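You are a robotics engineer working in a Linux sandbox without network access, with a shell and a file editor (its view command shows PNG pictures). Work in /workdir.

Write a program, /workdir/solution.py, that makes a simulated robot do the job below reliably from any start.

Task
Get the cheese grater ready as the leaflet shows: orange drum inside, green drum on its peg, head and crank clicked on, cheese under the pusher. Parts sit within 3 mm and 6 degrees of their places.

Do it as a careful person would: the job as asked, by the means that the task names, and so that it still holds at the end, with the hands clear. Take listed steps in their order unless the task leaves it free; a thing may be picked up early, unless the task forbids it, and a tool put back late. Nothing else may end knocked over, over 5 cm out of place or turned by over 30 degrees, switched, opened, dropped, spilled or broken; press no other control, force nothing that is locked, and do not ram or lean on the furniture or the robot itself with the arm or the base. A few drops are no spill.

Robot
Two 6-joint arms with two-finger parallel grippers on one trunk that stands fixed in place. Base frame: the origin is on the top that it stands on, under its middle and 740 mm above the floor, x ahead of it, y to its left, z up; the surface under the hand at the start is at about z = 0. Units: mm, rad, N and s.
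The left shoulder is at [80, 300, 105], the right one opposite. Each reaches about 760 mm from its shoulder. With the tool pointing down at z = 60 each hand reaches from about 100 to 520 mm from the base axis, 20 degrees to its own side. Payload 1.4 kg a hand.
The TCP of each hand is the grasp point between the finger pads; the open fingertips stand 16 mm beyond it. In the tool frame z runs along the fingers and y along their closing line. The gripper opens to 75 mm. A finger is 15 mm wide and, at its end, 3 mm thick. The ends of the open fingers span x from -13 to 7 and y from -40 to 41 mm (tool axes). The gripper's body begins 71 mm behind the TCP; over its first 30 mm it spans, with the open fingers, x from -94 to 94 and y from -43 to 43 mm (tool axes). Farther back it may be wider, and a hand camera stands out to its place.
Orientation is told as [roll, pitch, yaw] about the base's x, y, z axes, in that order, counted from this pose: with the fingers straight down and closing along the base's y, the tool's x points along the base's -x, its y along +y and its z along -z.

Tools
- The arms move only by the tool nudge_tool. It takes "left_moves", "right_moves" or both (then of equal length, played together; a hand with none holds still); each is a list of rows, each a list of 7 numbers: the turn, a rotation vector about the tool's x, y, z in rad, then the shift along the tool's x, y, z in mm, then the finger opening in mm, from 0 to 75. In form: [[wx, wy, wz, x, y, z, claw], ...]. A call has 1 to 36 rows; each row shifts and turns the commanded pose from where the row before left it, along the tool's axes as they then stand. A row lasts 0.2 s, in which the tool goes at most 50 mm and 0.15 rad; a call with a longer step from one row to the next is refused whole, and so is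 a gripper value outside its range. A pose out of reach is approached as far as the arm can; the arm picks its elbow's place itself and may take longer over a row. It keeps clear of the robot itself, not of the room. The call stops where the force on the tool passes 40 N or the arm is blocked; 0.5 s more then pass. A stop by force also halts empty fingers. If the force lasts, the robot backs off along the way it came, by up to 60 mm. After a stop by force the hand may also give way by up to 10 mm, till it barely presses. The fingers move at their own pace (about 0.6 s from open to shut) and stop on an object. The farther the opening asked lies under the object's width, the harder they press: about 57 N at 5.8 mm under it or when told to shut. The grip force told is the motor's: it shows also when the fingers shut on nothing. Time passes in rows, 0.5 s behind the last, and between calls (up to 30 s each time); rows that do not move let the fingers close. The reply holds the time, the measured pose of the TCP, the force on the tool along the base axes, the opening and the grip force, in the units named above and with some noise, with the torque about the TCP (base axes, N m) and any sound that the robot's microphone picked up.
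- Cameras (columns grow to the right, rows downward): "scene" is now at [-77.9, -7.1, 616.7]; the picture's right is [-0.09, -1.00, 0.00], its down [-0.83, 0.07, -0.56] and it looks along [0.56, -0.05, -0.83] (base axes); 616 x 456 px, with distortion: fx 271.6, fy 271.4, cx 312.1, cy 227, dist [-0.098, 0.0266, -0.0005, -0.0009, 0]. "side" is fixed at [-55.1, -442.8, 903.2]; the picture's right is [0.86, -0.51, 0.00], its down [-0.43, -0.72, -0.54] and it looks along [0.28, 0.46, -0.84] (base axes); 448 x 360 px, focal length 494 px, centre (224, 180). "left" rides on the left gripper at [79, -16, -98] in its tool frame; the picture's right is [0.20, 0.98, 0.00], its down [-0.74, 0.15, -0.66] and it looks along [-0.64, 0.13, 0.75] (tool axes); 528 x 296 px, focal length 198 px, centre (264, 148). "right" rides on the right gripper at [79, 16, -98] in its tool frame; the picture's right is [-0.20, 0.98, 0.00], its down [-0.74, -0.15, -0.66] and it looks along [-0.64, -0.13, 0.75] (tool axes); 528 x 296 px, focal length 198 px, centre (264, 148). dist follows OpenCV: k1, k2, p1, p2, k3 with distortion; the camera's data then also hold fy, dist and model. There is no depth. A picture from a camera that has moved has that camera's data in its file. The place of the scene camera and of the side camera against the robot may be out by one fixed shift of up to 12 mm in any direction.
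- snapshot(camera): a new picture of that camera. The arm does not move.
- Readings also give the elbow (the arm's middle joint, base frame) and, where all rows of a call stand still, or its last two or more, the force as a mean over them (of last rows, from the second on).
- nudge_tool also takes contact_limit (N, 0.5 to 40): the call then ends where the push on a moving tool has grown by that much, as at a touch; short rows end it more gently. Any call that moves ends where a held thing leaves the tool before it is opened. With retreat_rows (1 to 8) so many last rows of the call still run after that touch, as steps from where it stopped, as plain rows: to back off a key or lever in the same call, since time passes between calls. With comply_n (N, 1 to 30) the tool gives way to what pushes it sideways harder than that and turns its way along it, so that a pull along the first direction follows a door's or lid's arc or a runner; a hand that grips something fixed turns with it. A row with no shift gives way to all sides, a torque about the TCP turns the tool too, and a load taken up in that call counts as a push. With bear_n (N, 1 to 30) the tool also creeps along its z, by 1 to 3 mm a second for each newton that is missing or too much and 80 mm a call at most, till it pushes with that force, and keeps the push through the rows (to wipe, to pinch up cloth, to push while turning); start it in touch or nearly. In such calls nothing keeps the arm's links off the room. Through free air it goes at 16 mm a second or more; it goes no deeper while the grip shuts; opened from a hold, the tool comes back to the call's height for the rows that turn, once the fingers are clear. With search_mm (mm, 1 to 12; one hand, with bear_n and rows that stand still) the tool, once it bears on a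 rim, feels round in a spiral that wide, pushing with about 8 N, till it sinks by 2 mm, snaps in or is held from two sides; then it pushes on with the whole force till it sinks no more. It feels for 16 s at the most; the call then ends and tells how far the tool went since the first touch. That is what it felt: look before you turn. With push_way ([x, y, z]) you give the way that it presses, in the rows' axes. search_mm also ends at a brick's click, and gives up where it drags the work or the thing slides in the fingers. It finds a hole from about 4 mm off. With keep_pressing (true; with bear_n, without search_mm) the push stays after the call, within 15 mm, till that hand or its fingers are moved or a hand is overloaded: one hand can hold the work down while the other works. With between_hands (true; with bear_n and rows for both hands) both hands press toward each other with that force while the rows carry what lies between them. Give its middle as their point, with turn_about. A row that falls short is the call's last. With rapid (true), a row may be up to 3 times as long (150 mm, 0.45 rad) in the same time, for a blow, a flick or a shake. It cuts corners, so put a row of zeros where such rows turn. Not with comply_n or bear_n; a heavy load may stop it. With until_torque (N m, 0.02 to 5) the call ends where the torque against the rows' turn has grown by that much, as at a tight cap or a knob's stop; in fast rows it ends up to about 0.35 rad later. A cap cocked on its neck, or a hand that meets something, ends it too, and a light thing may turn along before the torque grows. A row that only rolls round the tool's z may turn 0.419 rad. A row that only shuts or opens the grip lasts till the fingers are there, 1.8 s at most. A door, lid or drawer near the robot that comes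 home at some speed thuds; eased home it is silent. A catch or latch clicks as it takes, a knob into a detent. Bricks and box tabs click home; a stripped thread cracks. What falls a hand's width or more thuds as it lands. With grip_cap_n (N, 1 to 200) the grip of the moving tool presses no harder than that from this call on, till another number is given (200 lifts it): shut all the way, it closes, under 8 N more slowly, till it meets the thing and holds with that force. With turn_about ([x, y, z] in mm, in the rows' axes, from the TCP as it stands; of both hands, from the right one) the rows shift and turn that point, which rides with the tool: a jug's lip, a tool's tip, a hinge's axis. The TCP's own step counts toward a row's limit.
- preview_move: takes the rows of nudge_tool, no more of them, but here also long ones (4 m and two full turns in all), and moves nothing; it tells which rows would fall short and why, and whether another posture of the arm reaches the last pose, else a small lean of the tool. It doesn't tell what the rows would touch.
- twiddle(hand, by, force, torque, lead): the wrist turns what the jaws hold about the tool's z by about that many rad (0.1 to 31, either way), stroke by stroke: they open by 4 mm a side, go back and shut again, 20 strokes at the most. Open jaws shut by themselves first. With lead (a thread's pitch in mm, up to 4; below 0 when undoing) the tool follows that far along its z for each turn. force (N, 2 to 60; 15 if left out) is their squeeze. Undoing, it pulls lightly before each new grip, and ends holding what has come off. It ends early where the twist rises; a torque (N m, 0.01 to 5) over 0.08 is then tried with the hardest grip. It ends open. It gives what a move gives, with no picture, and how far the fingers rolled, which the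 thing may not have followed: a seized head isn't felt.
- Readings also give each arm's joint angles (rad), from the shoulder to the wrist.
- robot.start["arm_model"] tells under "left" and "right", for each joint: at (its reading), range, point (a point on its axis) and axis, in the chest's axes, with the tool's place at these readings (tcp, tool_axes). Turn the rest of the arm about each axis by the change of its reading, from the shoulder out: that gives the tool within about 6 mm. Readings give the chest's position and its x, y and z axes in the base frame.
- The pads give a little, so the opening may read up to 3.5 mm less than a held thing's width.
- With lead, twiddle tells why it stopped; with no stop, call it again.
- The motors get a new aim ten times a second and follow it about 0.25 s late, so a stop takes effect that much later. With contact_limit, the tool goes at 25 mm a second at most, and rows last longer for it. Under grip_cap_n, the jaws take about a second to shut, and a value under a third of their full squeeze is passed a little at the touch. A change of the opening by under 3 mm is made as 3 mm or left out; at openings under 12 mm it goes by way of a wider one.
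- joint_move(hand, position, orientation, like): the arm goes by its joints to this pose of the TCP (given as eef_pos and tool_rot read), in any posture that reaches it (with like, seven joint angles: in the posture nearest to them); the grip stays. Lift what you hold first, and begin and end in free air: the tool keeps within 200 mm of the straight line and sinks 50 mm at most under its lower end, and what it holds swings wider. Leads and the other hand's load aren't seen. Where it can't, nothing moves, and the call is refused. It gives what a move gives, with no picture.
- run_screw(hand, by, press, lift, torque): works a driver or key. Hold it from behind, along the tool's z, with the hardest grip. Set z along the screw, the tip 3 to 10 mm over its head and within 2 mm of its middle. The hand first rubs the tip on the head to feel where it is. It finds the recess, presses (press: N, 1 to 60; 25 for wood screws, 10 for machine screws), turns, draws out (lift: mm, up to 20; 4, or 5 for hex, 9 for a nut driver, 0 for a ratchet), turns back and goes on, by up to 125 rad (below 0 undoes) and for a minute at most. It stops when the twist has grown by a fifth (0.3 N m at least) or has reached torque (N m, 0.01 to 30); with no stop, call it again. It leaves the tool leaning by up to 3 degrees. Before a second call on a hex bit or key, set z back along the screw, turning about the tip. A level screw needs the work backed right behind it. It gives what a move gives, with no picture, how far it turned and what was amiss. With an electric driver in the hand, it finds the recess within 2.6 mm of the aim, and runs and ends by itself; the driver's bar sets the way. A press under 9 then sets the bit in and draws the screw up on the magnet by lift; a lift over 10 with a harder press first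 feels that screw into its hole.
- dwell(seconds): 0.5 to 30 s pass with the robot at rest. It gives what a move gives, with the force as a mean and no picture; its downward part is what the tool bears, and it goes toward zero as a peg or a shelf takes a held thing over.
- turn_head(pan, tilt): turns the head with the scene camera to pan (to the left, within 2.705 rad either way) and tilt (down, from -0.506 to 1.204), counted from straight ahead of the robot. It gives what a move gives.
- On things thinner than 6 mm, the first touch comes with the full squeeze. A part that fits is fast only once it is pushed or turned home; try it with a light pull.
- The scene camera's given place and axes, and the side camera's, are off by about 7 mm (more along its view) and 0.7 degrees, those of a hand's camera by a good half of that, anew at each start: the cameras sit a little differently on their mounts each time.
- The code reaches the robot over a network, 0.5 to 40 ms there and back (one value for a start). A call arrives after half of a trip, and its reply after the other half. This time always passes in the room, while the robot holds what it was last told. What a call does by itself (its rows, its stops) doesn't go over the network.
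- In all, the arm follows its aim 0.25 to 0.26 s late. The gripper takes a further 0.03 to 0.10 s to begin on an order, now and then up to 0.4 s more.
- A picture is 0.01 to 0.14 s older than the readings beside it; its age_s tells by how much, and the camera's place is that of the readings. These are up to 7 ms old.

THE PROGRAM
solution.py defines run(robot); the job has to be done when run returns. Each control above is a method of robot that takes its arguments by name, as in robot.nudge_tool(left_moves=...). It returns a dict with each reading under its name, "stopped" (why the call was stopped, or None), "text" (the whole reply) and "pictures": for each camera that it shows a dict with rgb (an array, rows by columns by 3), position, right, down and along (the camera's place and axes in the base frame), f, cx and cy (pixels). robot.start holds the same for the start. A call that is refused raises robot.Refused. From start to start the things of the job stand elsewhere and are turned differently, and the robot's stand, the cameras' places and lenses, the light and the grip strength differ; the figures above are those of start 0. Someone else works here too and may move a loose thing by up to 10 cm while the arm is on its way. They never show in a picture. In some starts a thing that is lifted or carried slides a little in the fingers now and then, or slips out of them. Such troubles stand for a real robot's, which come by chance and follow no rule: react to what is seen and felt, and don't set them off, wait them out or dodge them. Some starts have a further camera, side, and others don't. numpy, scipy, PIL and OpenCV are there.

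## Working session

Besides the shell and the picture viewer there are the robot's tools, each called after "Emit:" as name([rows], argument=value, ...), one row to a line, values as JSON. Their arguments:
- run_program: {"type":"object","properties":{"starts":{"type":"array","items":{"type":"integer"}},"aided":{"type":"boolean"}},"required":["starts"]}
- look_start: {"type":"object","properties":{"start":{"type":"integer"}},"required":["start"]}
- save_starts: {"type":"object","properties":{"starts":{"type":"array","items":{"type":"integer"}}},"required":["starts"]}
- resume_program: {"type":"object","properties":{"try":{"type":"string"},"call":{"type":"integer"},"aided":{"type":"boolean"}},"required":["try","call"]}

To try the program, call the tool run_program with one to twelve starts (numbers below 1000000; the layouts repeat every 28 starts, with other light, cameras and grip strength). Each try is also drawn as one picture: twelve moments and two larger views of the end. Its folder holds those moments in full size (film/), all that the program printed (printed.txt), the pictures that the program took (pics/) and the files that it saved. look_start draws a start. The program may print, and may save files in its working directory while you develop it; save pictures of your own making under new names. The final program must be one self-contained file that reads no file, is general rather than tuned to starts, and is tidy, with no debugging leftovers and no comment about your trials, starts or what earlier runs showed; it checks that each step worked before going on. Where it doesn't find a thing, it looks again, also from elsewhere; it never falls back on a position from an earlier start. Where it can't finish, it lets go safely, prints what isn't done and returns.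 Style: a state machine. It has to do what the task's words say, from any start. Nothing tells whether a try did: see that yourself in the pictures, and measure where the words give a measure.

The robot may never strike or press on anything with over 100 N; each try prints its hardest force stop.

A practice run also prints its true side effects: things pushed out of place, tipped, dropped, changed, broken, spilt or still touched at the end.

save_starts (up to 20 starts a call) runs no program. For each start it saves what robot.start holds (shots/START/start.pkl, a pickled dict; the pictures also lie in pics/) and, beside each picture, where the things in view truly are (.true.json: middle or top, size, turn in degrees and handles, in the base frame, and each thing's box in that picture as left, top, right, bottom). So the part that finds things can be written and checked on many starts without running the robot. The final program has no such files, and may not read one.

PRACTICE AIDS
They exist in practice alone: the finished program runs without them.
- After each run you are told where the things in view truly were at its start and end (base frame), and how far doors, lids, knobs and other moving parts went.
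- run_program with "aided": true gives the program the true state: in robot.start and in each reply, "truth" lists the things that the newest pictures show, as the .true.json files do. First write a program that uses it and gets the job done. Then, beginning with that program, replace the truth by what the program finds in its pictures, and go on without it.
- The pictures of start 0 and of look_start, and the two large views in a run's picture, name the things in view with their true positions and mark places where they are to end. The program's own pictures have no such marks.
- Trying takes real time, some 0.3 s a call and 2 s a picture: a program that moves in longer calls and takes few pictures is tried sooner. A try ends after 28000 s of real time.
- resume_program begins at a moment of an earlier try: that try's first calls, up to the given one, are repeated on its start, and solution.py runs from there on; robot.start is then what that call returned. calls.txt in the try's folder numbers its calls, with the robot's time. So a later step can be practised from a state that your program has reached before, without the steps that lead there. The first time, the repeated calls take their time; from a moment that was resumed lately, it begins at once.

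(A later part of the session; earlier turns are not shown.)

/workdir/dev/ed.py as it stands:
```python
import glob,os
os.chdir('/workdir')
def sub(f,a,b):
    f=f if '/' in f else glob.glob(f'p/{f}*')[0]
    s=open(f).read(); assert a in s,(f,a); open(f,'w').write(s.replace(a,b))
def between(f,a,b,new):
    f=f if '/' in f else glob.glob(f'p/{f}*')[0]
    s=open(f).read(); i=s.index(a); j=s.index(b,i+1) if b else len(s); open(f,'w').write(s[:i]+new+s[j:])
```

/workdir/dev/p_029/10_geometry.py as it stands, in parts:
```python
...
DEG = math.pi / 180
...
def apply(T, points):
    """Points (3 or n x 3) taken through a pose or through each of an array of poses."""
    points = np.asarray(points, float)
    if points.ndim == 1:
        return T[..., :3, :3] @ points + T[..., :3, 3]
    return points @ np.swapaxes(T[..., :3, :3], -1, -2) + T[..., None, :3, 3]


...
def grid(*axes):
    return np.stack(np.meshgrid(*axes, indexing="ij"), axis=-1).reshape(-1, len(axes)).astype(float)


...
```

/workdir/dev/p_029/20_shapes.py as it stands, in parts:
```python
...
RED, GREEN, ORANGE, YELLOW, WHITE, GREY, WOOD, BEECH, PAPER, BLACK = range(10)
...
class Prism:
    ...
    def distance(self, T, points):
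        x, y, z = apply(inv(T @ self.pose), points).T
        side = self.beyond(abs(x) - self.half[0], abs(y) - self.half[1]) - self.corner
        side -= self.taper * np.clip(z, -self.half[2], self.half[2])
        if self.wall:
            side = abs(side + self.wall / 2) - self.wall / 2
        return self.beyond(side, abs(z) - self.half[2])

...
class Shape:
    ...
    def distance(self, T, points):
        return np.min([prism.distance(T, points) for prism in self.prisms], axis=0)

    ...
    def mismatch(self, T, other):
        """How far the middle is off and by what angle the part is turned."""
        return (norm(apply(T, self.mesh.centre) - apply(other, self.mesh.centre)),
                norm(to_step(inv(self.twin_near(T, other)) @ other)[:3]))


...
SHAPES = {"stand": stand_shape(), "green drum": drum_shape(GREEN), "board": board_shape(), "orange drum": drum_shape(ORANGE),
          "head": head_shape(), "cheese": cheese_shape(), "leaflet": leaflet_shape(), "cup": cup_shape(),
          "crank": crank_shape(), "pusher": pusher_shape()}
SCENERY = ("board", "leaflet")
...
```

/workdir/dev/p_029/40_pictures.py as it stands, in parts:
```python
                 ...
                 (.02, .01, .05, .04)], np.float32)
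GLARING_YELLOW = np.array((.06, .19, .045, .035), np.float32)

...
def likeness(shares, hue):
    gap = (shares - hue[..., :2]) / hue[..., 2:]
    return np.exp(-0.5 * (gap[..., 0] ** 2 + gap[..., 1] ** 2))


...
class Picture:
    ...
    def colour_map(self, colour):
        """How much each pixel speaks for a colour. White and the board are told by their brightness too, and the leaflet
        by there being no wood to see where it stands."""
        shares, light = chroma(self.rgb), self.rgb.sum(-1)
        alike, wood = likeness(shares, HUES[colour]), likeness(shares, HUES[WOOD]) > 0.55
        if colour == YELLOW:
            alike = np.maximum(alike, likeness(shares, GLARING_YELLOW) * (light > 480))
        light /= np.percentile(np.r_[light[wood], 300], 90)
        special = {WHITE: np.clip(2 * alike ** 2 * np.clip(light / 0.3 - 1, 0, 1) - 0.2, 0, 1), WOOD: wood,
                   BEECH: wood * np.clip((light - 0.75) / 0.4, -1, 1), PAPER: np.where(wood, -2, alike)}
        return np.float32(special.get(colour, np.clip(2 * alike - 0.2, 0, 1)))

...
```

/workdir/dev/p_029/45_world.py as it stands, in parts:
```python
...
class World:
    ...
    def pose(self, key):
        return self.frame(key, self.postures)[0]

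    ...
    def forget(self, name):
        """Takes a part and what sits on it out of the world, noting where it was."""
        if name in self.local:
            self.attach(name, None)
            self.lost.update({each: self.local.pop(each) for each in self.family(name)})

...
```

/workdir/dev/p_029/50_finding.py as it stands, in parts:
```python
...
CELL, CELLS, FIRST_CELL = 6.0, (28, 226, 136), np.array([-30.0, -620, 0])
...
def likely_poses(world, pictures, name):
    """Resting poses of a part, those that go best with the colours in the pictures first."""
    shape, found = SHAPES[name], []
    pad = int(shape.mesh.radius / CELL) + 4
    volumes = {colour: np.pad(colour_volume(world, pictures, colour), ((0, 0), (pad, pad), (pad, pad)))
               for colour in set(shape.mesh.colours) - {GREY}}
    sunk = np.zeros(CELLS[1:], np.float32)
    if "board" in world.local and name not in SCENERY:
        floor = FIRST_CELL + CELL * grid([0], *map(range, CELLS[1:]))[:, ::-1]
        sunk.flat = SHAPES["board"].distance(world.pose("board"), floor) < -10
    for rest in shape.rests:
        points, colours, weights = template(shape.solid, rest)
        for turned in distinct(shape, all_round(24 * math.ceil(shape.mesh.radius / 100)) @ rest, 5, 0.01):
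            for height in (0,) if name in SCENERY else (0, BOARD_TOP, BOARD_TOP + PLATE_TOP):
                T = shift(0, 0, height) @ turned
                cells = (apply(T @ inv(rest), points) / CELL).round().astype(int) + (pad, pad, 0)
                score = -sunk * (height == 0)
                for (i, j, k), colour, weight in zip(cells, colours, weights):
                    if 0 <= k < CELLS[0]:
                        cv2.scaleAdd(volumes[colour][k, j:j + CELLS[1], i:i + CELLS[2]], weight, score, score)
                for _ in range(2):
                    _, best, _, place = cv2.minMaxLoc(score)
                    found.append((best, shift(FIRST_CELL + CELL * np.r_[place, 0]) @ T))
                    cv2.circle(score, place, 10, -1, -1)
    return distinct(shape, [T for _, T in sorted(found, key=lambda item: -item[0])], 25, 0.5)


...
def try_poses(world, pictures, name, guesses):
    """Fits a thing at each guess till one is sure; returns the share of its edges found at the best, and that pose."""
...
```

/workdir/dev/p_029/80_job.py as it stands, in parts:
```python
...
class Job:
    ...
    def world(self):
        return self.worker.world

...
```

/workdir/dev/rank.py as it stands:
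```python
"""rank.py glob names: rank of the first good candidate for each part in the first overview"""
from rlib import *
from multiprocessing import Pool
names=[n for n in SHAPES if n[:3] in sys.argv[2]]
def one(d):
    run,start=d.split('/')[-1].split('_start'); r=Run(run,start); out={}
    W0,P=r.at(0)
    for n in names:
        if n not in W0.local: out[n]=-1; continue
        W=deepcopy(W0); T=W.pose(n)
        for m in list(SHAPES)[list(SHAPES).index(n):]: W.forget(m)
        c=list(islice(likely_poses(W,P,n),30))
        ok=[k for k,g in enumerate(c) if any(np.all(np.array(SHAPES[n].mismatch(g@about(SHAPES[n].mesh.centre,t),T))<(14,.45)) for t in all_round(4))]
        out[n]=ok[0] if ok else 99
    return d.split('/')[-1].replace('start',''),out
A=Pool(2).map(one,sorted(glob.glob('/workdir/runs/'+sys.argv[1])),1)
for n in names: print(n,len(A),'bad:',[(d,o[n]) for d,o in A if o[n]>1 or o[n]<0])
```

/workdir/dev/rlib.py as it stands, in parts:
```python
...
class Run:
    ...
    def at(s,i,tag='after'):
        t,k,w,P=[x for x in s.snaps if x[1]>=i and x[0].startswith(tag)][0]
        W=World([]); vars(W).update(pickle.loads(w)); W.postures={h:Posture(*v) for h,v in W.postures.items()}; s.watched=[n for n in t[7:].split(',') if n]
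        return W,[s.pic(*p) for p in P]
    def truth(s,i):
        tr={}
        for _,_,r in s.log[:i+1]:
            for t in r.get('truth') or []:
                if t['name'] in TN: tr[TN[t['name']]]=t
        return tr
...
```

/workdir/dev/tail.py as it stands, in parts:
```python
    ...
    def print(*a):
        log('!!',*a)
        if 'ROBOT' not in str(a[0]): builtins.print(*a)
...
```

```bash
cd /workdir/dev; python3 - <<'E'
from ed import *
sub('40','''            alike = np.maximum(alike, likeness(shares, GLARING_YELLOW) * (light > 480))
''','''            alike = np.maximum(alike, likeness(shares, GLARING_YELLOW) * (light > 480))
        elif colour == WHITE:
            alike = np.maximum(alike, self.rgb.min(-1) > GLARING_WHITE)
''')
sub('40','''GLARING_YELLOW = np.array((.06, .19, .045, .035), np.float32)''','''GLARING_YELLOW, GLARING_WHITE = np.array((.06, .19, .045, .035), np.float32), 222''')
sub('50','''    sunk = np.zeros(CELLS[1:], np.float32)
    if "board" in world.local and name not in SCENERY:
        floor = FIRST_CELL + CELL * grid([0], *map(range, CELLS[1:]))[:, ::-1]
        sunk.flat = SHAPES["board"].distance(world.pose("board"), floor) < -10
''','''    floor = FIRST_CELL + CELL * grid([0], *map(range, CELLS[1:]))[:, ::-1]
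    under = {each: np.zeros(CELLS[1:], np.float32) for each in SCENERY}
    for each in under.keys() & world.local.keys() if name not in SCENERY else ():
        under[each].flat = SHAPES[each].distance(world.pose(each), floor) < (-10 if each == "board" else 0)
''')
sub('50','score = -sunk * (height == 0)','score = -under["leaflet"] - under["board"] * (height == 0)')
E
time OMP_NUM_THREADS=1 python3 rank.py '02[5-9]_*' cup,cra,pus,hea
cat > t.py <<'E'
from rlib import *
for run,s,n in ((29,64,'head'),(25,12,'cup'),(26,3,'cup'),(25,12,'pusher'),(27,30,'cheese')):
    R=Run(run,s); W,P=R.at(0); T0=W.pose(n); print(run,s,n,R.truth(30)[n]['centre'],R.truth(30)[n]['tilt'],apply(T0,SHAPES[n].mesh.centre).round(),T0[2,:3].round(1))
    for m in list(SHAPES)[list(SHAPES).index(n):]: W.forget(m)
    for T in islice(likely_poses(W,P,n),4+2*len(SHAPES[n].rests)):
        s,F=try_poses(deepcopy(W),P,n,[T]); m=SHAPES[n].mismatch(T,T0); print(f'({m[0]:.0f},{m[1]/DEG:.0f}) {s:.2f}',end='; ')
    print()
E
OMP_NUM_THREADS=1 python3 t.py
```

```text
head 60 bad: [('027_36', 3), ('029_54', 2), ('029_64', 12)]
cup 60 bad: [('025_12', 99), ('026_3', 99), ('027_12', 99)]
crank 60 bad: [('029_44', 3)]
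pusher 60 bad: [('025_12', 5), ('025_13', 2), ('026_12', 4), ('026_27', 2), ('027_12', 4), ('027_30', 2), ('027_41', 2), ('027_55', 2), ('028_30', 2), ('028_37', 2), ('028_40', 2), ('029_65', 2)]
29 64 head [537.0, 148.0, 43.0] 90 [535. 151.  41.] [ 1. -0.  0.]
(30,133) 0.27; (20,95) 0.25; (14,91) 0.28; (18,107) 0.24; (21,106) 0.23; (26,91) 0.24; (9,95) 0.26; (39,91) 0.24; (22,164) 0.32; (43,90) 0.25; (24,101) 0.26; (23,124) 0.20; (9,89) 0.33; (26,175) 0.31; (35,92) 0.28; (23,99) 0.29; 
25 12 cup [418.0, 66.0, 41.0] 0 [417.  71.  40.] [-0. -0.  1.]
(19,179) 0.41; (19,1) 0.82; (12,82) 0.33; (14,82) 0.35; (12,81) 0.36; (12,81) 0.35; (15,81) 0.29; (13,82) 0.30; (14,82) 0.31; (19,81) 0.28; 
26 3 cup [390.0, 63.0, 41.0] 0 [398.  72.  42.] [-0.  0.  1.]
(17,180) 0.42; (17,0) 0.84; (15,81) 0.31; (15,82) 0.33; (13,82) 0.25; (11,82) 0.37; (11,81) 0.33; (13,81) 0.28; (11,81) 0.33; (14,81) 0.33; 
25 12 pusher [410.0, 485.0, 21.0] 85 [406. 491.  20.] [-0.   1.   0.1]
(5,171) 0.54; (6,162) 0.55; (8,154) 0.53; (5,132) 0.36; (9,124) 0.34; (2,3) 0.75; (6,168) 0.55; (9,89) 0.71; (13,121) 0.36; (7,150) 0.54; (10,107) 0.36; (6,105) 0.31; 
27 30 cheese [335.0, -485.0, 30.0] 0 [ 336. -483.   29.] [-0. -0.  1.]
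(15,10) 0.53; (15,35) 0.23; (20,40) 0.35; (21,20) 0.71; (21,10) 0.73; (70,25) 0.09; 
real	1m58.103s
user	3m50.623s
sys	0m2.132s
```

```bash
cd /workdir; ls; ls p; wc -l p/*
```

```text
__pycache__
dev
p
pics
runs
shots
solution.py
src
start0
00_head.py
10_geometry.py
20_shapes.py
30_body.py
40_pictures.py
45_world.py
50_finding.py
60_space.py
65_plans.py
70_skills.py
80_job.py
90_run.py
    20 p/00_head.py
   182 p/10_geometry.py
   368 p/20_shapes.py
   123 p/30_body.py
   105 p/40_pictures.py
   282 p/45_world.py
   164 p/50_finding.py
   149 p/60_space.py
   293 p/65_plans.py
   306 p/70_skills.py
   150 p/80_job.py
     2 p/90_run.py
  2144 total
```

```bash
cd /workdir; cat p/50_finding*
```

```text
# ---------------------------------------------------------------- finding things

CELL, CELLS, FIRST_CELL = 6.0, (28, 226, 136), np.array([-30.0, -620, 0])


def colour_volume(world, pictures, colour):
    """For each cell over the table (by z, y, x), the share of the pictures that show that colour there."""
    total = np.zeros((*CELLS, 2), np.float32)
    for picture in pictures:
        world.mark_robot(picture)
        camera = world.camera(picture)[0]
        to_camera, alike = inv(camera), picture.colour_map(colour)
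        covered, explained = np.zeros((2, *alike.shape), np.uint8)
        for name in set(world.local) - {"board"}:
            mesh, T = SHAPES[name].mesh, to_camera @ world.frame(name, picture.postures)[0]
            picture.paint(covered, mesh, T, 1)
            picture.paint(explained, mesh, T, 1, likeness(HUES[mesh.colours, :2], HUES[colour]) > 0.25)
        rays = np.dstack([*np.indices(alike.shape)[::-1], np.ones(alike.shape)]) @ (camera[:3, :3] @ inv(picture.lens)).T
        ground = camera[:2, 3] + rays[..., :2] * camera[2, 3] / np.maximum(-rays[..., 2:], 0.01)
        free = (rays[..., 2] < -0.2) & (ground < world.walls).all(-1) & (picture.robot_depth > 5e3)
        counts = np.where(covered, np.maximum(alike, 0), 1) * (free & (cv2.dilate(explained, np.ones((5, 5))) == 0))
        layers = np.dstack([alike * counts, counts])
        for k in range(CELLS[0]):
            plane = picture.lens @ (to_camera @ shift(FIRST_CELL + k * CELL * Z))[:3, [0, 1, 3]] * (CELL, CELL, 1)
            total[k] += cv2.warpPerspective(layers, plane, CELLS[:0:-1], flags=cv2.INTER_LINEAR | cv2.WARP_INVERSE_MAP)
    return total[..., 0] / (total[..., 1] + 1)


def find_walls(world, pictures):
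    """The table's wood ends at the walls ahead and to the left."""
    wood = colour_volume(world, pictures, WOOD)[0]
    ends = [np.flatnonzero(ndimage.minimum_filter1d(np.percentile(wood, 80, axis), 5) > 0.4)[-1] + 2 for axis in (0, 1)]
    world.walls = FIRST_CELL[:2] + CELL * np.array(ends)


def template(mesh, rest):
    """Points on a resting part that should show its colours and points beside it that should not, with their weights."""
    points, faces = mesh.surface_samples(4000)
    points, normals, colours = apply(rest, points), mesh.normals[faces] @ rest[:3, :3].T, mesh.colours[faces]
    outward = np.maximum((normals * (points - apply(rest, mesh.centre))).sum(1), 0)
    on = np.where(normals[:, 2] > 0.5, 4, normals[:, 2] > -0.5) * (colours != GREY)
    beside = (abs(normals[:, 2]) < 0.5) * outward * (colours != GREY)
    on, beside = (np.searchsorted(np.cumsum(w), (np.arange(n) + 0.5) / n * w.sum()) for w, n in ((on, 90), (beside, 60)))
    rarity = np.bincount(colours[on])[colours[on]] ** -0.5
    return (np.vstack([points[on] - 2 * normals[on], points[beside] + 12 * normals[beside]]), colours[np.r_[on, beside]],
            np.r_[rarity / rarity.sum(), np.full(60, -0.7 / 60)])


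def distinct(shape, poses, distance, angle):
    kept = []
    for T in poses:
        if all(np.any(np.array(shape.mismatch(T, other)) > (distance, angle)) for other in kept):
            kept.append(T)
            yield T


def likely_poses(world, pictures, name):
    """Resting poses of a part, those that go best with the colours in the pictures first."""
    shape, found = SHAPES[name], []
    pad = int(shape.mesh.radius / CELL) + 4
    volumes = {colour: np.pad(colour_volume(world, pictures, colour), ((0, 0), (pad, pad), (pad, pad)))
               for colour in set(shape.mesh.colours) - {GREY}}
    floor = FIRST_CELL + CELL * grid([0], *map(range, CELLS[1:]))[:, ::-1]
    under = {each: np.zeros(CELLS[1:], np.float32) for each in SCENERY}
    for each in under.keys() & world.local.keys() if name not in SCENERY else ():
        under[each].flat = SHAPES[each].distance(world.pose(each), floor) < (-10 if each == "board" else 0)
    for rest in shape.rests:
        points, colours, weights = template(shape.solid, rest)
        for turned in distinct(shape, all_round(24 * math.ceil(shape.mesh.radius / 100)) @ rest, 5, 0.01):
            for height in (0,) if name in SCENERY else (0, BOARD_TOP, BOARD_TOP + PLATE_TOP):
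                T = shift(0, 0, height) @ turned
                cells = (apply(T @ inv(rest), points) / CELL).round().astype(int) + (pad, pad, 0)
                score = -under["leaflet"] - under["board"] * (height == 0)
                for (i, j, k), colour, weight in zip(cells, colours, weights):
                    if 0 <= k < CELLS[0]:
                        cv2.scaleAdd(volumes[colour][k, j:j + CELLS[1], i:i + CELLS[2]], weight, score, score)
                for _ in range(2):
                    _, best, _, place = cv2.minMaxLoc(score)
                    found.append((best, shift(FIRST_CELL + CELL * np.r_[place, 0]) @ T))
                    cv2.circle(score, place, 10, -1, -1)
    return distinct(shape, [T for _, T in sorted(found, key=lambda item: -item[0])], 25, 0.5)


def first_doubt(name):
    return np.array([0, 0, 0.025, 5, 5, 0]) if name in SCENERY else spread(0.1, 6)


def try_poses(world, pictures, name, guesses):
    """Fits a thing at each guess till one is sure; returns the share of its edges found at the best, and that pose."""
    trials = []
    for T in guesses:
        world.put(name, T, first_doubt(name))
        counts, shares = np.transpose(list(world.fit(pictures, world.family(name), 9)[1].values()))
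        trials.append((shares @ counts / (counts.sum() + 10), world.pose(name)))
        world.reject()
        if trials[-1][0] > SURE_FIT:
            break
    return max(trials, key=lambda trial: trial[0])


def locate(world, pictures, name):
    """Searches the pictures for a missing thing and sets it where it fits best, if it fits fairly anywhere."""
    guesses = [world.lost[name]] if name in world.lost else []
    if name in SEATS and SEATS[name].host in world.local:
        guesses.append(place_of(world, name))
    guesses += islice(likely_poses(world, pictures, name), 4 + 2 * len(SHAPES[name].rests))
    share, T = try_poses(world, pictures, name, guesses)
    if share < SURE_FIT:
        slides = shift(np.outer(range(-72, 73, 18) if name in SCENERY else (), X))
        variants = distinct(SHAPES[name], T @ np.vstack([about(SHAPES[name].mesh.centre, all_round(4)), slides]), 5, 0.1)
        share, T = max((share, T), try_poses(world, pictures, name, variants), key=lambda trial: trial[0])
    world.put(name, T, first_doubt(name))
    if share < FAIR_FIT:
        world.forget(name)
    return name in world.local


def other_poses(world, name):
    """Where else a part may be: slid and swivelled between the fingers, stuck where it was to slide home, or turned."""
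    parent, T = world.parent[name], world.pose(name)
    if parent in HANDS:
        tool = world.pose(parent)
        down = tool[:3, 1] * tool[2, 1] - Z
        return [shift(down * drop) @ tool @ turn("y", angle) @ inv(tool) @ T
                for angle, drop in grid(np.linspace(-1.2, 1.2, 9), range(0, 41, 10)) if abs(angle) * drop < 13]
    if parent and SEATS[name].short:
        return [shift(way_out(name, place_of(world, name)) * out) @ T for out in np.arange(8, SEATS[name].depth, 8)]
    return [T @ turned for turned in LOOKALIKES.get(name, ())]


def reconsider(world, pictures, name, lost):
    """Moves a part to the best of its likely poses if it has been lost or if that fits the pictures clearly better."""
    parent, guesses = world.parent[name], other_poses(world, name)
    if not guesses:
        return
    share, T = try_poses(deepcopy(world), pictures, name, [world.pose(name)])
    needed = FAIR_FIT if lost else max(share + 0.12, GOOD_FIT)
    if share < GOOD_FIT:
        share, T = try_poses(deepcopy(world), pictures, name, [T, *guesses])
    if share > needed:
        world.put(name, T, first_doubt(name))
        world.attach(name, parent)


def find_everything(fixed_cameras, pictures):
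    """First sight of the table. With each thing that is found, the errors of arms and cameras are worked out afresh."""
    world = World(fixed_cameras)
    world.follow(pictures[-1].postures)
    for hand in HANDS:
        world.accept(world.fit([picture for picture in pictures if picture.camera == hand][:3], [hand])[0])
    sketch = deepcopy(world)
    for name in SHAPES:
        if name == "leaflet":
            find_walls(sketch, pictures)
            world.walls = sketch.walls
        if locate(sketch, pictures, name):
            world.put(name, sketch.pose(name), 2 * first_doubt(name))
            early = len(world.local) < 4
            weight = world.fit(pictures, list(world.local), 12 if early else 3, first=1 if early else 0.1)[0]
            sketch = deepcopy(world)
            sketch.accept(weight)
    return sketch
```

```bash
cd /workdir; cat p/70_skills.py p/80_job.py p/90_run.py
```

```text
# ---------------------------------------------------------------- looking and moving


class Observer(Body):
    """The robot with its picture of the world."""

    def __init__(self, robot):
        super().__init__(robot)
        self.world, self.doubted, self.locked = World(self.fixed_cameras), set(), set()
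        self.world.follow(self.postures())

    def send(self, rows, **options):
        try:
            super().send(rows, **options)
        finally:
            self.world.follow(self.postures())
            held = {name for name in self.world.local if self.world.parent[name] in HANDS}
            if "snap" in self.heard or "click" in self.heard:
                self.locked |= held
            elif "pop" in self.heard:
                self.locked -= held

    def misses(self, name, score, least):
        """Whether too few of a part's edges were found. One that sits in another part may be hidden by it."""
        return score.share < least and (score.count > 40 or self.world.parent[name] not in SHAPES)

    def look(self, cameras, watched=()):
        """Brings the world up to date. The watched parts have to be seen where they are thought to be."""
        lost = []
        for chosen in (cameras, self.gains):
            pictures = self.pictures(chosen)
            self.world.follow(self.postures())
            for name in watched:
                if name in lost or not (self.world.carrier(name) and in_seat(self.world, name)):
                    reconsider(self.world, pictures, name, name in lost)
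            scores = self.world.update(pictures, watched)
            self.doubted -= {name for name, score in scores.items() if score.share > FAIR_FIT}
            self.doubted |= {name for name in scores.keys() & SEATS if scores[name].count > 40 and scores[name].share < 0.2}
            lost = [name for name in watched if self.misses(name, scores[name], POOR_FIT)]
            if not lost:
                return
        self.doubted.update(lost)
        raise Trouble(f"the {lost[0]} is not where it was")

    def trim(self, hand):
        """After a move through free air: allows for what the joints fell short by."""
        arm = self.arms[hand]
        arm.trim = np.clip(arm.trim + 0.6 * (arm.goal - arm.q), -0.06, 0.06)

    def travel(self, hand, q, floor=0.0):
        arm, space = self.arms[hand], Space(self.world, hand)
        space.floor = max(space.floor, floor)
        corners = [arm.q, *space.route(arm.q, q, max(arm.width, arm.claw))]
        arm.trim = np.zeros(6)
        self.play({hand: np.vstack([paced(hand, leg, 0.8 if len(space.load) else 1) for leg in zip(corners, corners[1:])])})
        self.trim(hand)

    def joints(self, hand, tools):
        q = Space(self.world, hand).joints_leaning(tools)
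        if joint_room(q).min() < -0.03:
            raise Trouble(f"a pose is out of the {hand} arm's reach")
        return np.clip(q, JOINT_LOW + 0.015, JOINT_HIGH - 0.015)

    def glide(self, hand, tool, speed=0.35, touch=False):
        """Takes the tool to a pose in a straight line."""
        arm, now = self.arms[hand], self.world.pose(hand)
        step = to_step(inv(now) @ tool)
        corners = self.joints(hand, np.array([now @ from_step(step * share) for share in np.linspace(0, 1, 6)]))
        self.play({hand: paced(hand, corners, speed)})
        if not touch:
            self.trim(hand)

    def draw(self, hand, offset, speed):
        """Shifts the tool by an offset, or by as much of it as is free and within reach."""
        space, tools = Space(self.world, hand), shift(np.outer(np.linspace(0, 1, 13), offset)) @ self.world.pose(hand)
        q = space.joints_leaning(tools)
        room = space.clearance(q, self.arms[hand].width)
        free = (joint_room(q) > -0.02) & (room > min(0, room[0]) - 3)
        self.glide(hand, tools[np.cumprod(free[1:]).sum()], speed)

    def park(self, hand):
        if not is_parked(hand, self.arms[hand].q):
            self.travel(hand, PARKED * MIRROR[hand])

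    def overview(self, variant):
        """Pictures of the whole table from all cameras; each variant looks from other places."""
        pictures, rng = [], np.random.default_rng(variant)
        for hand in HANDS:
            self.park(hand)
        for hand in HANDS:
            for k, q in enumerate(OVERVIEWS * MIRROR[hand]):
                q = np.clip(q + rng.normal(size=6) * 40 * min(variant, 1) / JOINT_LEVERS, JOINT_LOW + 0.1, JOINT_HIGH - 0.1)
                if Space(self.world, hand).clearance(q[None], OPEN)[0] > 14:
                    self.arms[hand].claw = 14 if 0 < k < len(OVERVIEWS) - 1 else OPEN
                    with suppress(NoWay):
                        self.travel(hand, q, TALLEST_PART)
                        pictures += self.pictures([hand])
            self.park(hand)
        return pictures + self.pictures(self.fixed_cameras)

    def refresh(self, pictures):
        """Checks all things against an overview and searches it for those that have moved or are missing."""
        world = self.world
        scores = world.update(pictures, list(world.local.keys() - SCENERY))
        for name in SHAPES:
            if name in world.local.keys() - self.locked - {"leaflet"}:
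                if self.misses(name, scores[name], POOR_FIT if world.parent[name] else FAIR_FIT):
                    world.forget(name)
        for name in SHAPES:
            if name not in world.local and not world.parent.get(name) and locate(world, pictures, name):
                world.accept(world.fit(pictures, world.family(name), first=0.3)[0])
                if in_seat(world, name):
                    world.attach(name, SEATS[name].host)
        self.doubted = set()


# ---------------------------------------------------------------- handling the parts

LONG_STRIDE, SHORT_STRIDE = 13, 3


class Worker(Observer):
    def tool_for(self, move, T):
        """The tool's pose that puts the held part at T, with the hand turned about as planned."""
        held = inv(self.world.pose(move.hand)) @ self.world.pose(move.name)
        return SHAPES[move.name].twin_near(T, move.target @ move.grip.pose @ held) @ inv(held)

    def grip(self, move):
        """Brings the open fingers round a part by eye and shuts them."""
        name, hand, arm, shape = move.name, move.hand, self.arms[move.hand], SHAPES[move.name]

        def aim():
            if np.any(np.array(shape.mismatch(self.world.pose(name), move.source)) > (15, 0.2)):
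                raise Trouble(f"the {name} has moved")
            return shape.twin_near(self.world.pose(name), move.source) @ move.grip.pose

        arm.claw = move.grip.opening
        self.travel(hand, self.joints(hand, aim() @ BACK))
        for back, leeway in ((BACK, (6, 3, 10)), (SAME, (2, 1.2, 2))):
            for attempt in range(4):
                if attempt or back is BACK:
                    self.look([hand], [name])
                if (abs(inv(aim() @ back) @ self.world.pose(hand))[:3, 3] < leeway).all():
                    break
                self.glide(hand, aim() @ back)
        if (abs(inv(aim()) @ self.world.pose(hand))[:3, 3] > (6, 4, 6)).any():
            raise Trouble(f"the fingers do not get round the {name}")
        self.set_claw(hand, 0, shape.squeeze)
        self.world.loosen(name, spread(1.5 * DEG, 1))
        if abs(arm.width - move.grip.width) > min(5, 0.7 * move.grip.width):
            raise Trouble(f"the fingers missed the {name}")
        self.world.attach(name, hand)

    def carries(self, move):
        return self.world.carrier(move.name) == move.hand and self.arms[move.hand].width > 0.4 * move.grip.width

    def lift(self, move):
        """Takes up the gripped part's weight and raises it, or draws it out of its seat."""
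        name, hand, arm = move.name, move.hand, self.arms[move.hand]
        up = Z * max(0, LIFT + move.source[2, 3] - SHAPES[name].twin_near(self.world.pose(name), move.source)[2, 3])
        if in_seat(self.world, name, 15):
            up = way_out(name, place_of(self.world, name)) * (SEATS[name].depth + SEATS[name].lead - standing_out(self.world, name)[1])
        arm.force, arm.force_at = Z * SHAPES[name].weight, apply(self.world.local[name], SHAPES[name].mesh.centre)
        self.draw(hand, up, 0.25)
        self.world.loosen(name, spread(DEG, 0.5) * max(1, SHAPES[name].weight / 2))

    def put_down(self, move):
        """Lowers the held part, which hangs over its target, till it stands there."""
        for height, speed in ((10, 0.35), (-2.5, 0.12)):
            with suppress(Trouble):
                self.look([move.hand], [move.name])
            self.glide(move.hand, self.tool_for(move, shift(0, 0, height) @ move.target), speed, touch=height < 0)

    def sink(self, hand):
        """Lowers the hand till its load meets what lies below."""
        space, drops = Space(self.world, hand), np.arange(0, 400, 2)
        touching = space.gaps(apply(shift(np.outer(drops, -Z)) @ self.world.pose(hand), space.load[:, :3]), 0).min(1) < 0
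        self.draw(hand, -Z * drops[touching.argmax()], 0.15)

    def relax(self, hands):
        """Takes the push off the hands and lets them rest where they are."""
        for hand in hands:
            self.arms[hand].force = Z * sum(SHAPES[name].weight for name in self.world.local if self.world.carrier(name) == hand)
        self.play({hand: [self.arms[hand].q] for hand in hands})

    def let_go(self, move):
        """Opens the fingers and backs off. Fingers that cannot open are first drawn up from where they are wedged."""
        name, hand, arm = move.name, move.hand, self.arms[move.hand]
        self.world.attach(name, SEATS[name].host if move.seated and in_seat(self.world, name) else None)
        self.relax([hand])
        for opening in (min(move.grip.width + 4, move.grip.opening), move.grip.opening):
            self.set_claw(hand, opening)
        if self.world.parent[name] and SEATS[name].short:
            self.world.local[name] = SEATS[name].pose
        self.world.loosen(name, spread(2 * DEG, 1.5))
        if arm.width < move.grip.opening - 10:
            self.set_claw(hand, max(arm.width - 1, 0))
            self.draw(hand, 20 * Z, 0.2)
        self.draw(hand, -STAND_OFF * self.world.pose(hand)[:3, 2], 0.4)

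    def carry_stand(self, move, track):
        """Carries the stand low along a track, holding it level, and sets it down at its end."""
        self.glide(move.hand, self.tool_for(move, shift(0, 0, STAND_LIFT) @ track[0]), 0.25)
        self.look([move.hand], ["stand"])
        tools = [self.tool_for(move, shift(0, 0, STAND_LIFT) @ T) for T in track]
        self.play({move.hand: paced(move.hand, self.joints(move.hand, np.array([self.world.pose(move.hand), *tools])), 0.7)})
        self.trim(move.hand)
        self.put_down(move)

    def tool_at_seat(self, move, distance):
        place = place_of(self.world, move.name)
        return self.tool_for(move, shift(way_out(move.name, place) * distance) @ place)

    def approach_seat(self, move, watch):
        """Brings the held part before its seat and, if it is to watch, the other hand's camera beside it."""
        seat, hand, other = SEATS[move.name], move.hand, OTHER[move.hand]
        self.travel(hand, self.joints(hand, self.tool_at_seat(move, seat.depth + seat.lead)))
        self.world.shake(move.name, CREEP, 1)
        if watch:
            place, end = place_of(self.world, move.name), self.tool_at_seat(move, seat.short)
            out = way_out(move.name, place)
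            mouth = apply(place, seat.tip) + out * (seat.depth + 15)
            own = unit(mouth - (end @ CAMERA[hand])[:3, 3])
            busy = Space(self.world, hand).joints(np.array([end, end @ BACK]))
            view = plan_view(self.world, other, mouth, [out, own - out * (own @ out)], busy)
            if view is not None:
                self.arms[other].claw = OPEN
                with suppress(NoWay):
                    self.travel(other, view)

    def line_up(self, move):
        """Brings the held part just before the mouth of its seat, by eye."""
        seat = SEATS[move.name]
        for gap in (12, 9, 7, 6, 6):
            self.glide(move.hand, self.tool_at_seat(move, seat.depth + gap), 0.2)
            self.look(HANDS, [move.name, seat.host])
            aside, out = standing_out(self.world, move.name)
            if norm(aside) < seat.slack and out < seat.depth + 11:
                break

    def push(self, move, force, brace):
        """Sets the force with which the held part is pushed toward its seat, and with which a bracing hand pushes back."""
        T, shape, tip = self.world.pose(move.name), SHAPES[move.name], SEATS[move.name].tip
        out = way_out(move.name, place_of(self.world, move.name))
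        point = apply(T, tip) + out * (out @ T[:3, :3] @ (shape.mesh.centre - tip))
        forces = {move.hand: Z * shape.weight - out * force, **({brace.hand: out * (force + 1)} if brace else {})}
        for hand, value in forces.items():
            self.arms[hand].force, self.arms[hand].force_at = value, apply(inv(self.world.pose(hand)), point)

    def wiggle(self, move, tool, radius):
        """Circles the held part across its way in, and twists it a little, about a pose of the tool."""
        tip, out = apply(self.world.pose(move.name), SEATS[move.name].tip), way_out(move.name, place_of(self.world, move.name))
        t = np.linspace(0, 1, 34)
        steps = np.c_[np.outer(np.sin(17 * t) * 0.7 * DEG, out), apply(aligning(Z, out) @ turn("z", 24 * t), X)]
        steps *= np.interp(t, (0, 0.85, 1), (0, radius, 0))[:, None]
        self.play({move.hand: self.joints(move.hand, np.array([about(tip, from_step(step)) @ tool for step in steps]))})

    def feed(self, move, brace=None):
        """Slides the lined-up part in step by step. Where it sticks, it is wiggled and pushed harder.

        Tells whether it has got home or, if it is to slide home by its own weight, well into its seat.
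        """
        name, seat = move.name, SEATS[move.name]
        out, stride, force, stalls = standing_out(self.world, name)[1], LONG_STRIDE, 0, 0
        while stalls < 3:
            entered = out < seat.depth - 4
            goal = max(out - stride, min(out - 1, -2) if seat.push else seat.short)
            tool = self.tool_at_seat(move, goal)
            self.push(move, force, brace)
            with suppress(Stopped):
                self.glide(move.hand, tool, 0.12, touch=True)
                if stride == SHORT_STRIDE and name not in self.locked:
                    self.wiggle(move, tool, 1.5 if entered else 3 + stalls)
            if not self.carries(move):
                raise Trouble(f"the {name} has slipped out of the fingers")
            self.world.shake(name, CREEP, force / 10)
            self.look(HANDS, [name, seat.host])
            before, (aside, out) = out, standing_out(self.world, name)
            if name in self.locked if name in CLICK_ON else out < seat.short + 1.2 and (seat.push or norm(aside) < 1.2):
                return True
            if norm(aside) > 4.2 * seat.slack:
                return False
            stride = LONG_STRIDE if out < goal + 2 and not force else SHORT_STRIDE
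            if stride == LONG_STRIDE and not seat.push:
                self.trim(move.hand)
            if out > before - 1.2:
                most = seat.push if entered else min(seat.push, 4)
                force, stalls = min(most, 1.4 * force + 2.5), stalls + (force >= most)
        given_way = standing_out(self.world, brace.name)[1] if brace else 0
        return out + given_way < (seat.near - 0.5 if seat.push else seat.depth - 7)

    def insert(self, move, brace):
        self.look(HANDS, [move.name, SEATS[move.name].host])
        for _ in range(5):
            if brace and standing_out(self.world, brace.name)[1] > 1.5:
                self.feed(brace)
                self.relax([brace.hand])
            self.line_up(move)
            home = self.feed(move, brace)
            if SEATS[move.name].push:
                self.relax([each.hand for each in (move, brace) if each])
            if home:
                return
        raise Trouble(f"the {move.name} does not go home")


# ---------------------------------------------------------------- the job

MOST_TROUBLES, MOST_MOVES = 14, 45


class Job:
    """The state machine: each state does its work and returns the next state."""

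    def __init__(self, robot):
        self.worker = Worker(robot)
        self.move = self.brace = self.track = None
        self.placed, self.shunned = set(), {name: [] for name in SHAPES}
        self.troubles = self.moves = self.searches = 0

    @property
    def world(self):
        return self.worker.world

    def run(self):
        state = self.rise
        while state:
            try:
                state = state()
            except Trouble as trouble:
                self.troubles += 1
                print(f"{state.__name__}: {trouble}")
                state = self.recover if self.troubles < MOST_TROUBLES + 3 else self.report

    def is_done(self, name):
        """Whether a part has clicked on or is seen to sit in its place."""
        if name in self.worker.locked:
            return True
        if not in_seat(self.world, name) or name in CLICK_ON.keys() - self.placed:
            return False
        aside, out = standing_out(self.world, name)
        angle = SHAPES[name].mismatch(self.world.pose(name), place_of(self.world, name))[1]
        return out < SEATS[name].near and (name == "cheese" or norm(aside) < 4 and angle < 6 * DEG)

    def rise(self):
        """Lifts both hands straight up from between the things, leaning them outward to reach the height."""
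        paths = {}
        for hand, arm in self.worker.arms.items():
            T = forward(hand, arm.q)
            axis = unit(cross(T[:3, 3] - BASE[hand][:3, 3], Z))
            tools = [shift(0, 0, z) @ about(T[:3, 3], from_step([*(axis * z / 400), 0, 0, 0])) @ T for z in range(0, 121, 30)]
            paths[hand] = paced(hand, inverse(hand, np.array(tools)))
        self.worker.play(paths)
        return self.survey

    def survey(self):
        pictures = self.worker.overview(self.searches)
        if "stand" in self.world.local:
            self.worker.refresh(pictures)
        else:
            self.worker.world = find_everything(self.worker.fixed_cameras, pictures)
        missing = SHAPES.keys() - self.world.local.keys()
        self.searches = self.searches + 1 if missing else 0
        if missing:
            raise Trouble("not found: " + ", ".join(sorted(missing)))
        return self.choose

    def choose(self):
        """Decides on the next pick and place."""
        todo = [name for name in SEATS if not self.is_done(name)]
        self.move, self.moves = None, self.moves + 1
        if not todo or self.moves > MOST_MOVES:
            return self.finish
        if self.worker.doubted:
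            return self.survey
        plan = StandPlan(None, [self.world.pose("stand")], [])
        if "head" in todo and site_cost(self.world, self.world.pose("stand")) > 3:
            plan = plan_stand(self.world)
        self.move, self.track = plan.move, plan.track
        in_the_way = plan.blockers or list(hemmed_in(self.world, todo, plan.track[-1]))
        if in_the_way:
            self.move = plan_or_make_room(self.world, in_the_way[0], self.shunned, plan.track)
        elif not plan.move:
            self.move = plan_or_make_room(self.world, todo[0], self.shunned)
        return self.take

    def take(self):
        self.worker.park(OTHER[self.move.hand])
        self.worker.grip(self.move)
        self.worker.lift(self.move)
        self.worker.look([self.move.hand], [self.move.name])
        return self.fit if self.move.seated else self.set_aside

    def set_aside(self):
        worker, move = self.worker, self.move
        worker.park(OTHER[move.hand])
        if move.name == "stand":
            worker.carry_stand(move, self.track)
        else:
            worker.travel(move.hand, worker.joints(move.hand, worker.tool_for(move, shift(0, 0, LIFT) @ move.target)))
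            worker.put_down(move)
        return self.release

    def fit(self):
        worker, move = self.worker, self.move
        if CLICK_ON.get(move.name):
            self.brace = plan_brace(self.world, CLICK_ON[move.name], OTHER[move.hand])
            worker.grip(self.brace)
        worker.approach_seat(move, watch=not self.brace)
        worker.insert(move, self.brace)
        self.placed.add(move.name)
        return self.release

    def release(self):
        worker, move = self.worker, self.move
        worker.let_go(move)
        self.move = None
        if self.brace:
            worker.feed(self.brace)
            worker.let_go(self.brace)
            self.brace = None
        if move.target is not move.source:
            self.shunned[move.name].clear()
        worker.look(HANDS, [move.name])
        return self.choose

    def recover(self):
        """Frees the hands after trouble. A part that is still held goes back to its old place, or else straight down."""
        worker, move, brace = self.worker, self.move, self.brace
        worker.relax(HANDS)
        if brace:
            self.brace = None
            worker.let_go(brace)
        if move:
            self.shunned[move.name].append((move.hand, move.grip))
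            if worker.carries(move) and not (move.seated and self.is_done(move.name)):
                if move.name in SEATS and move.target is not move.source and move.source[2, 3] < 90:
                    self.move = move._replace(target=move.source, seated=False)
                    worker.lift(move)
                    return self.set_aside
                with suppress(Trouble):
                    worker.sink(move.hand)
            self.move = None
            worker.let_go(move)
        return self.survey if self.troubles < MOST_TROUBLES else self.finish

    def finish(self):
        for hand in HANDS:
            self.worker.park(hand)
        return self.report

    def report(self):
        todo = [name for name in SEATS if not self.is_done(name)]
        print("Not done: " + ", ".join(todo) if todo else "The grater is ready.")


def run(robot):
    Job(robot).run()
```

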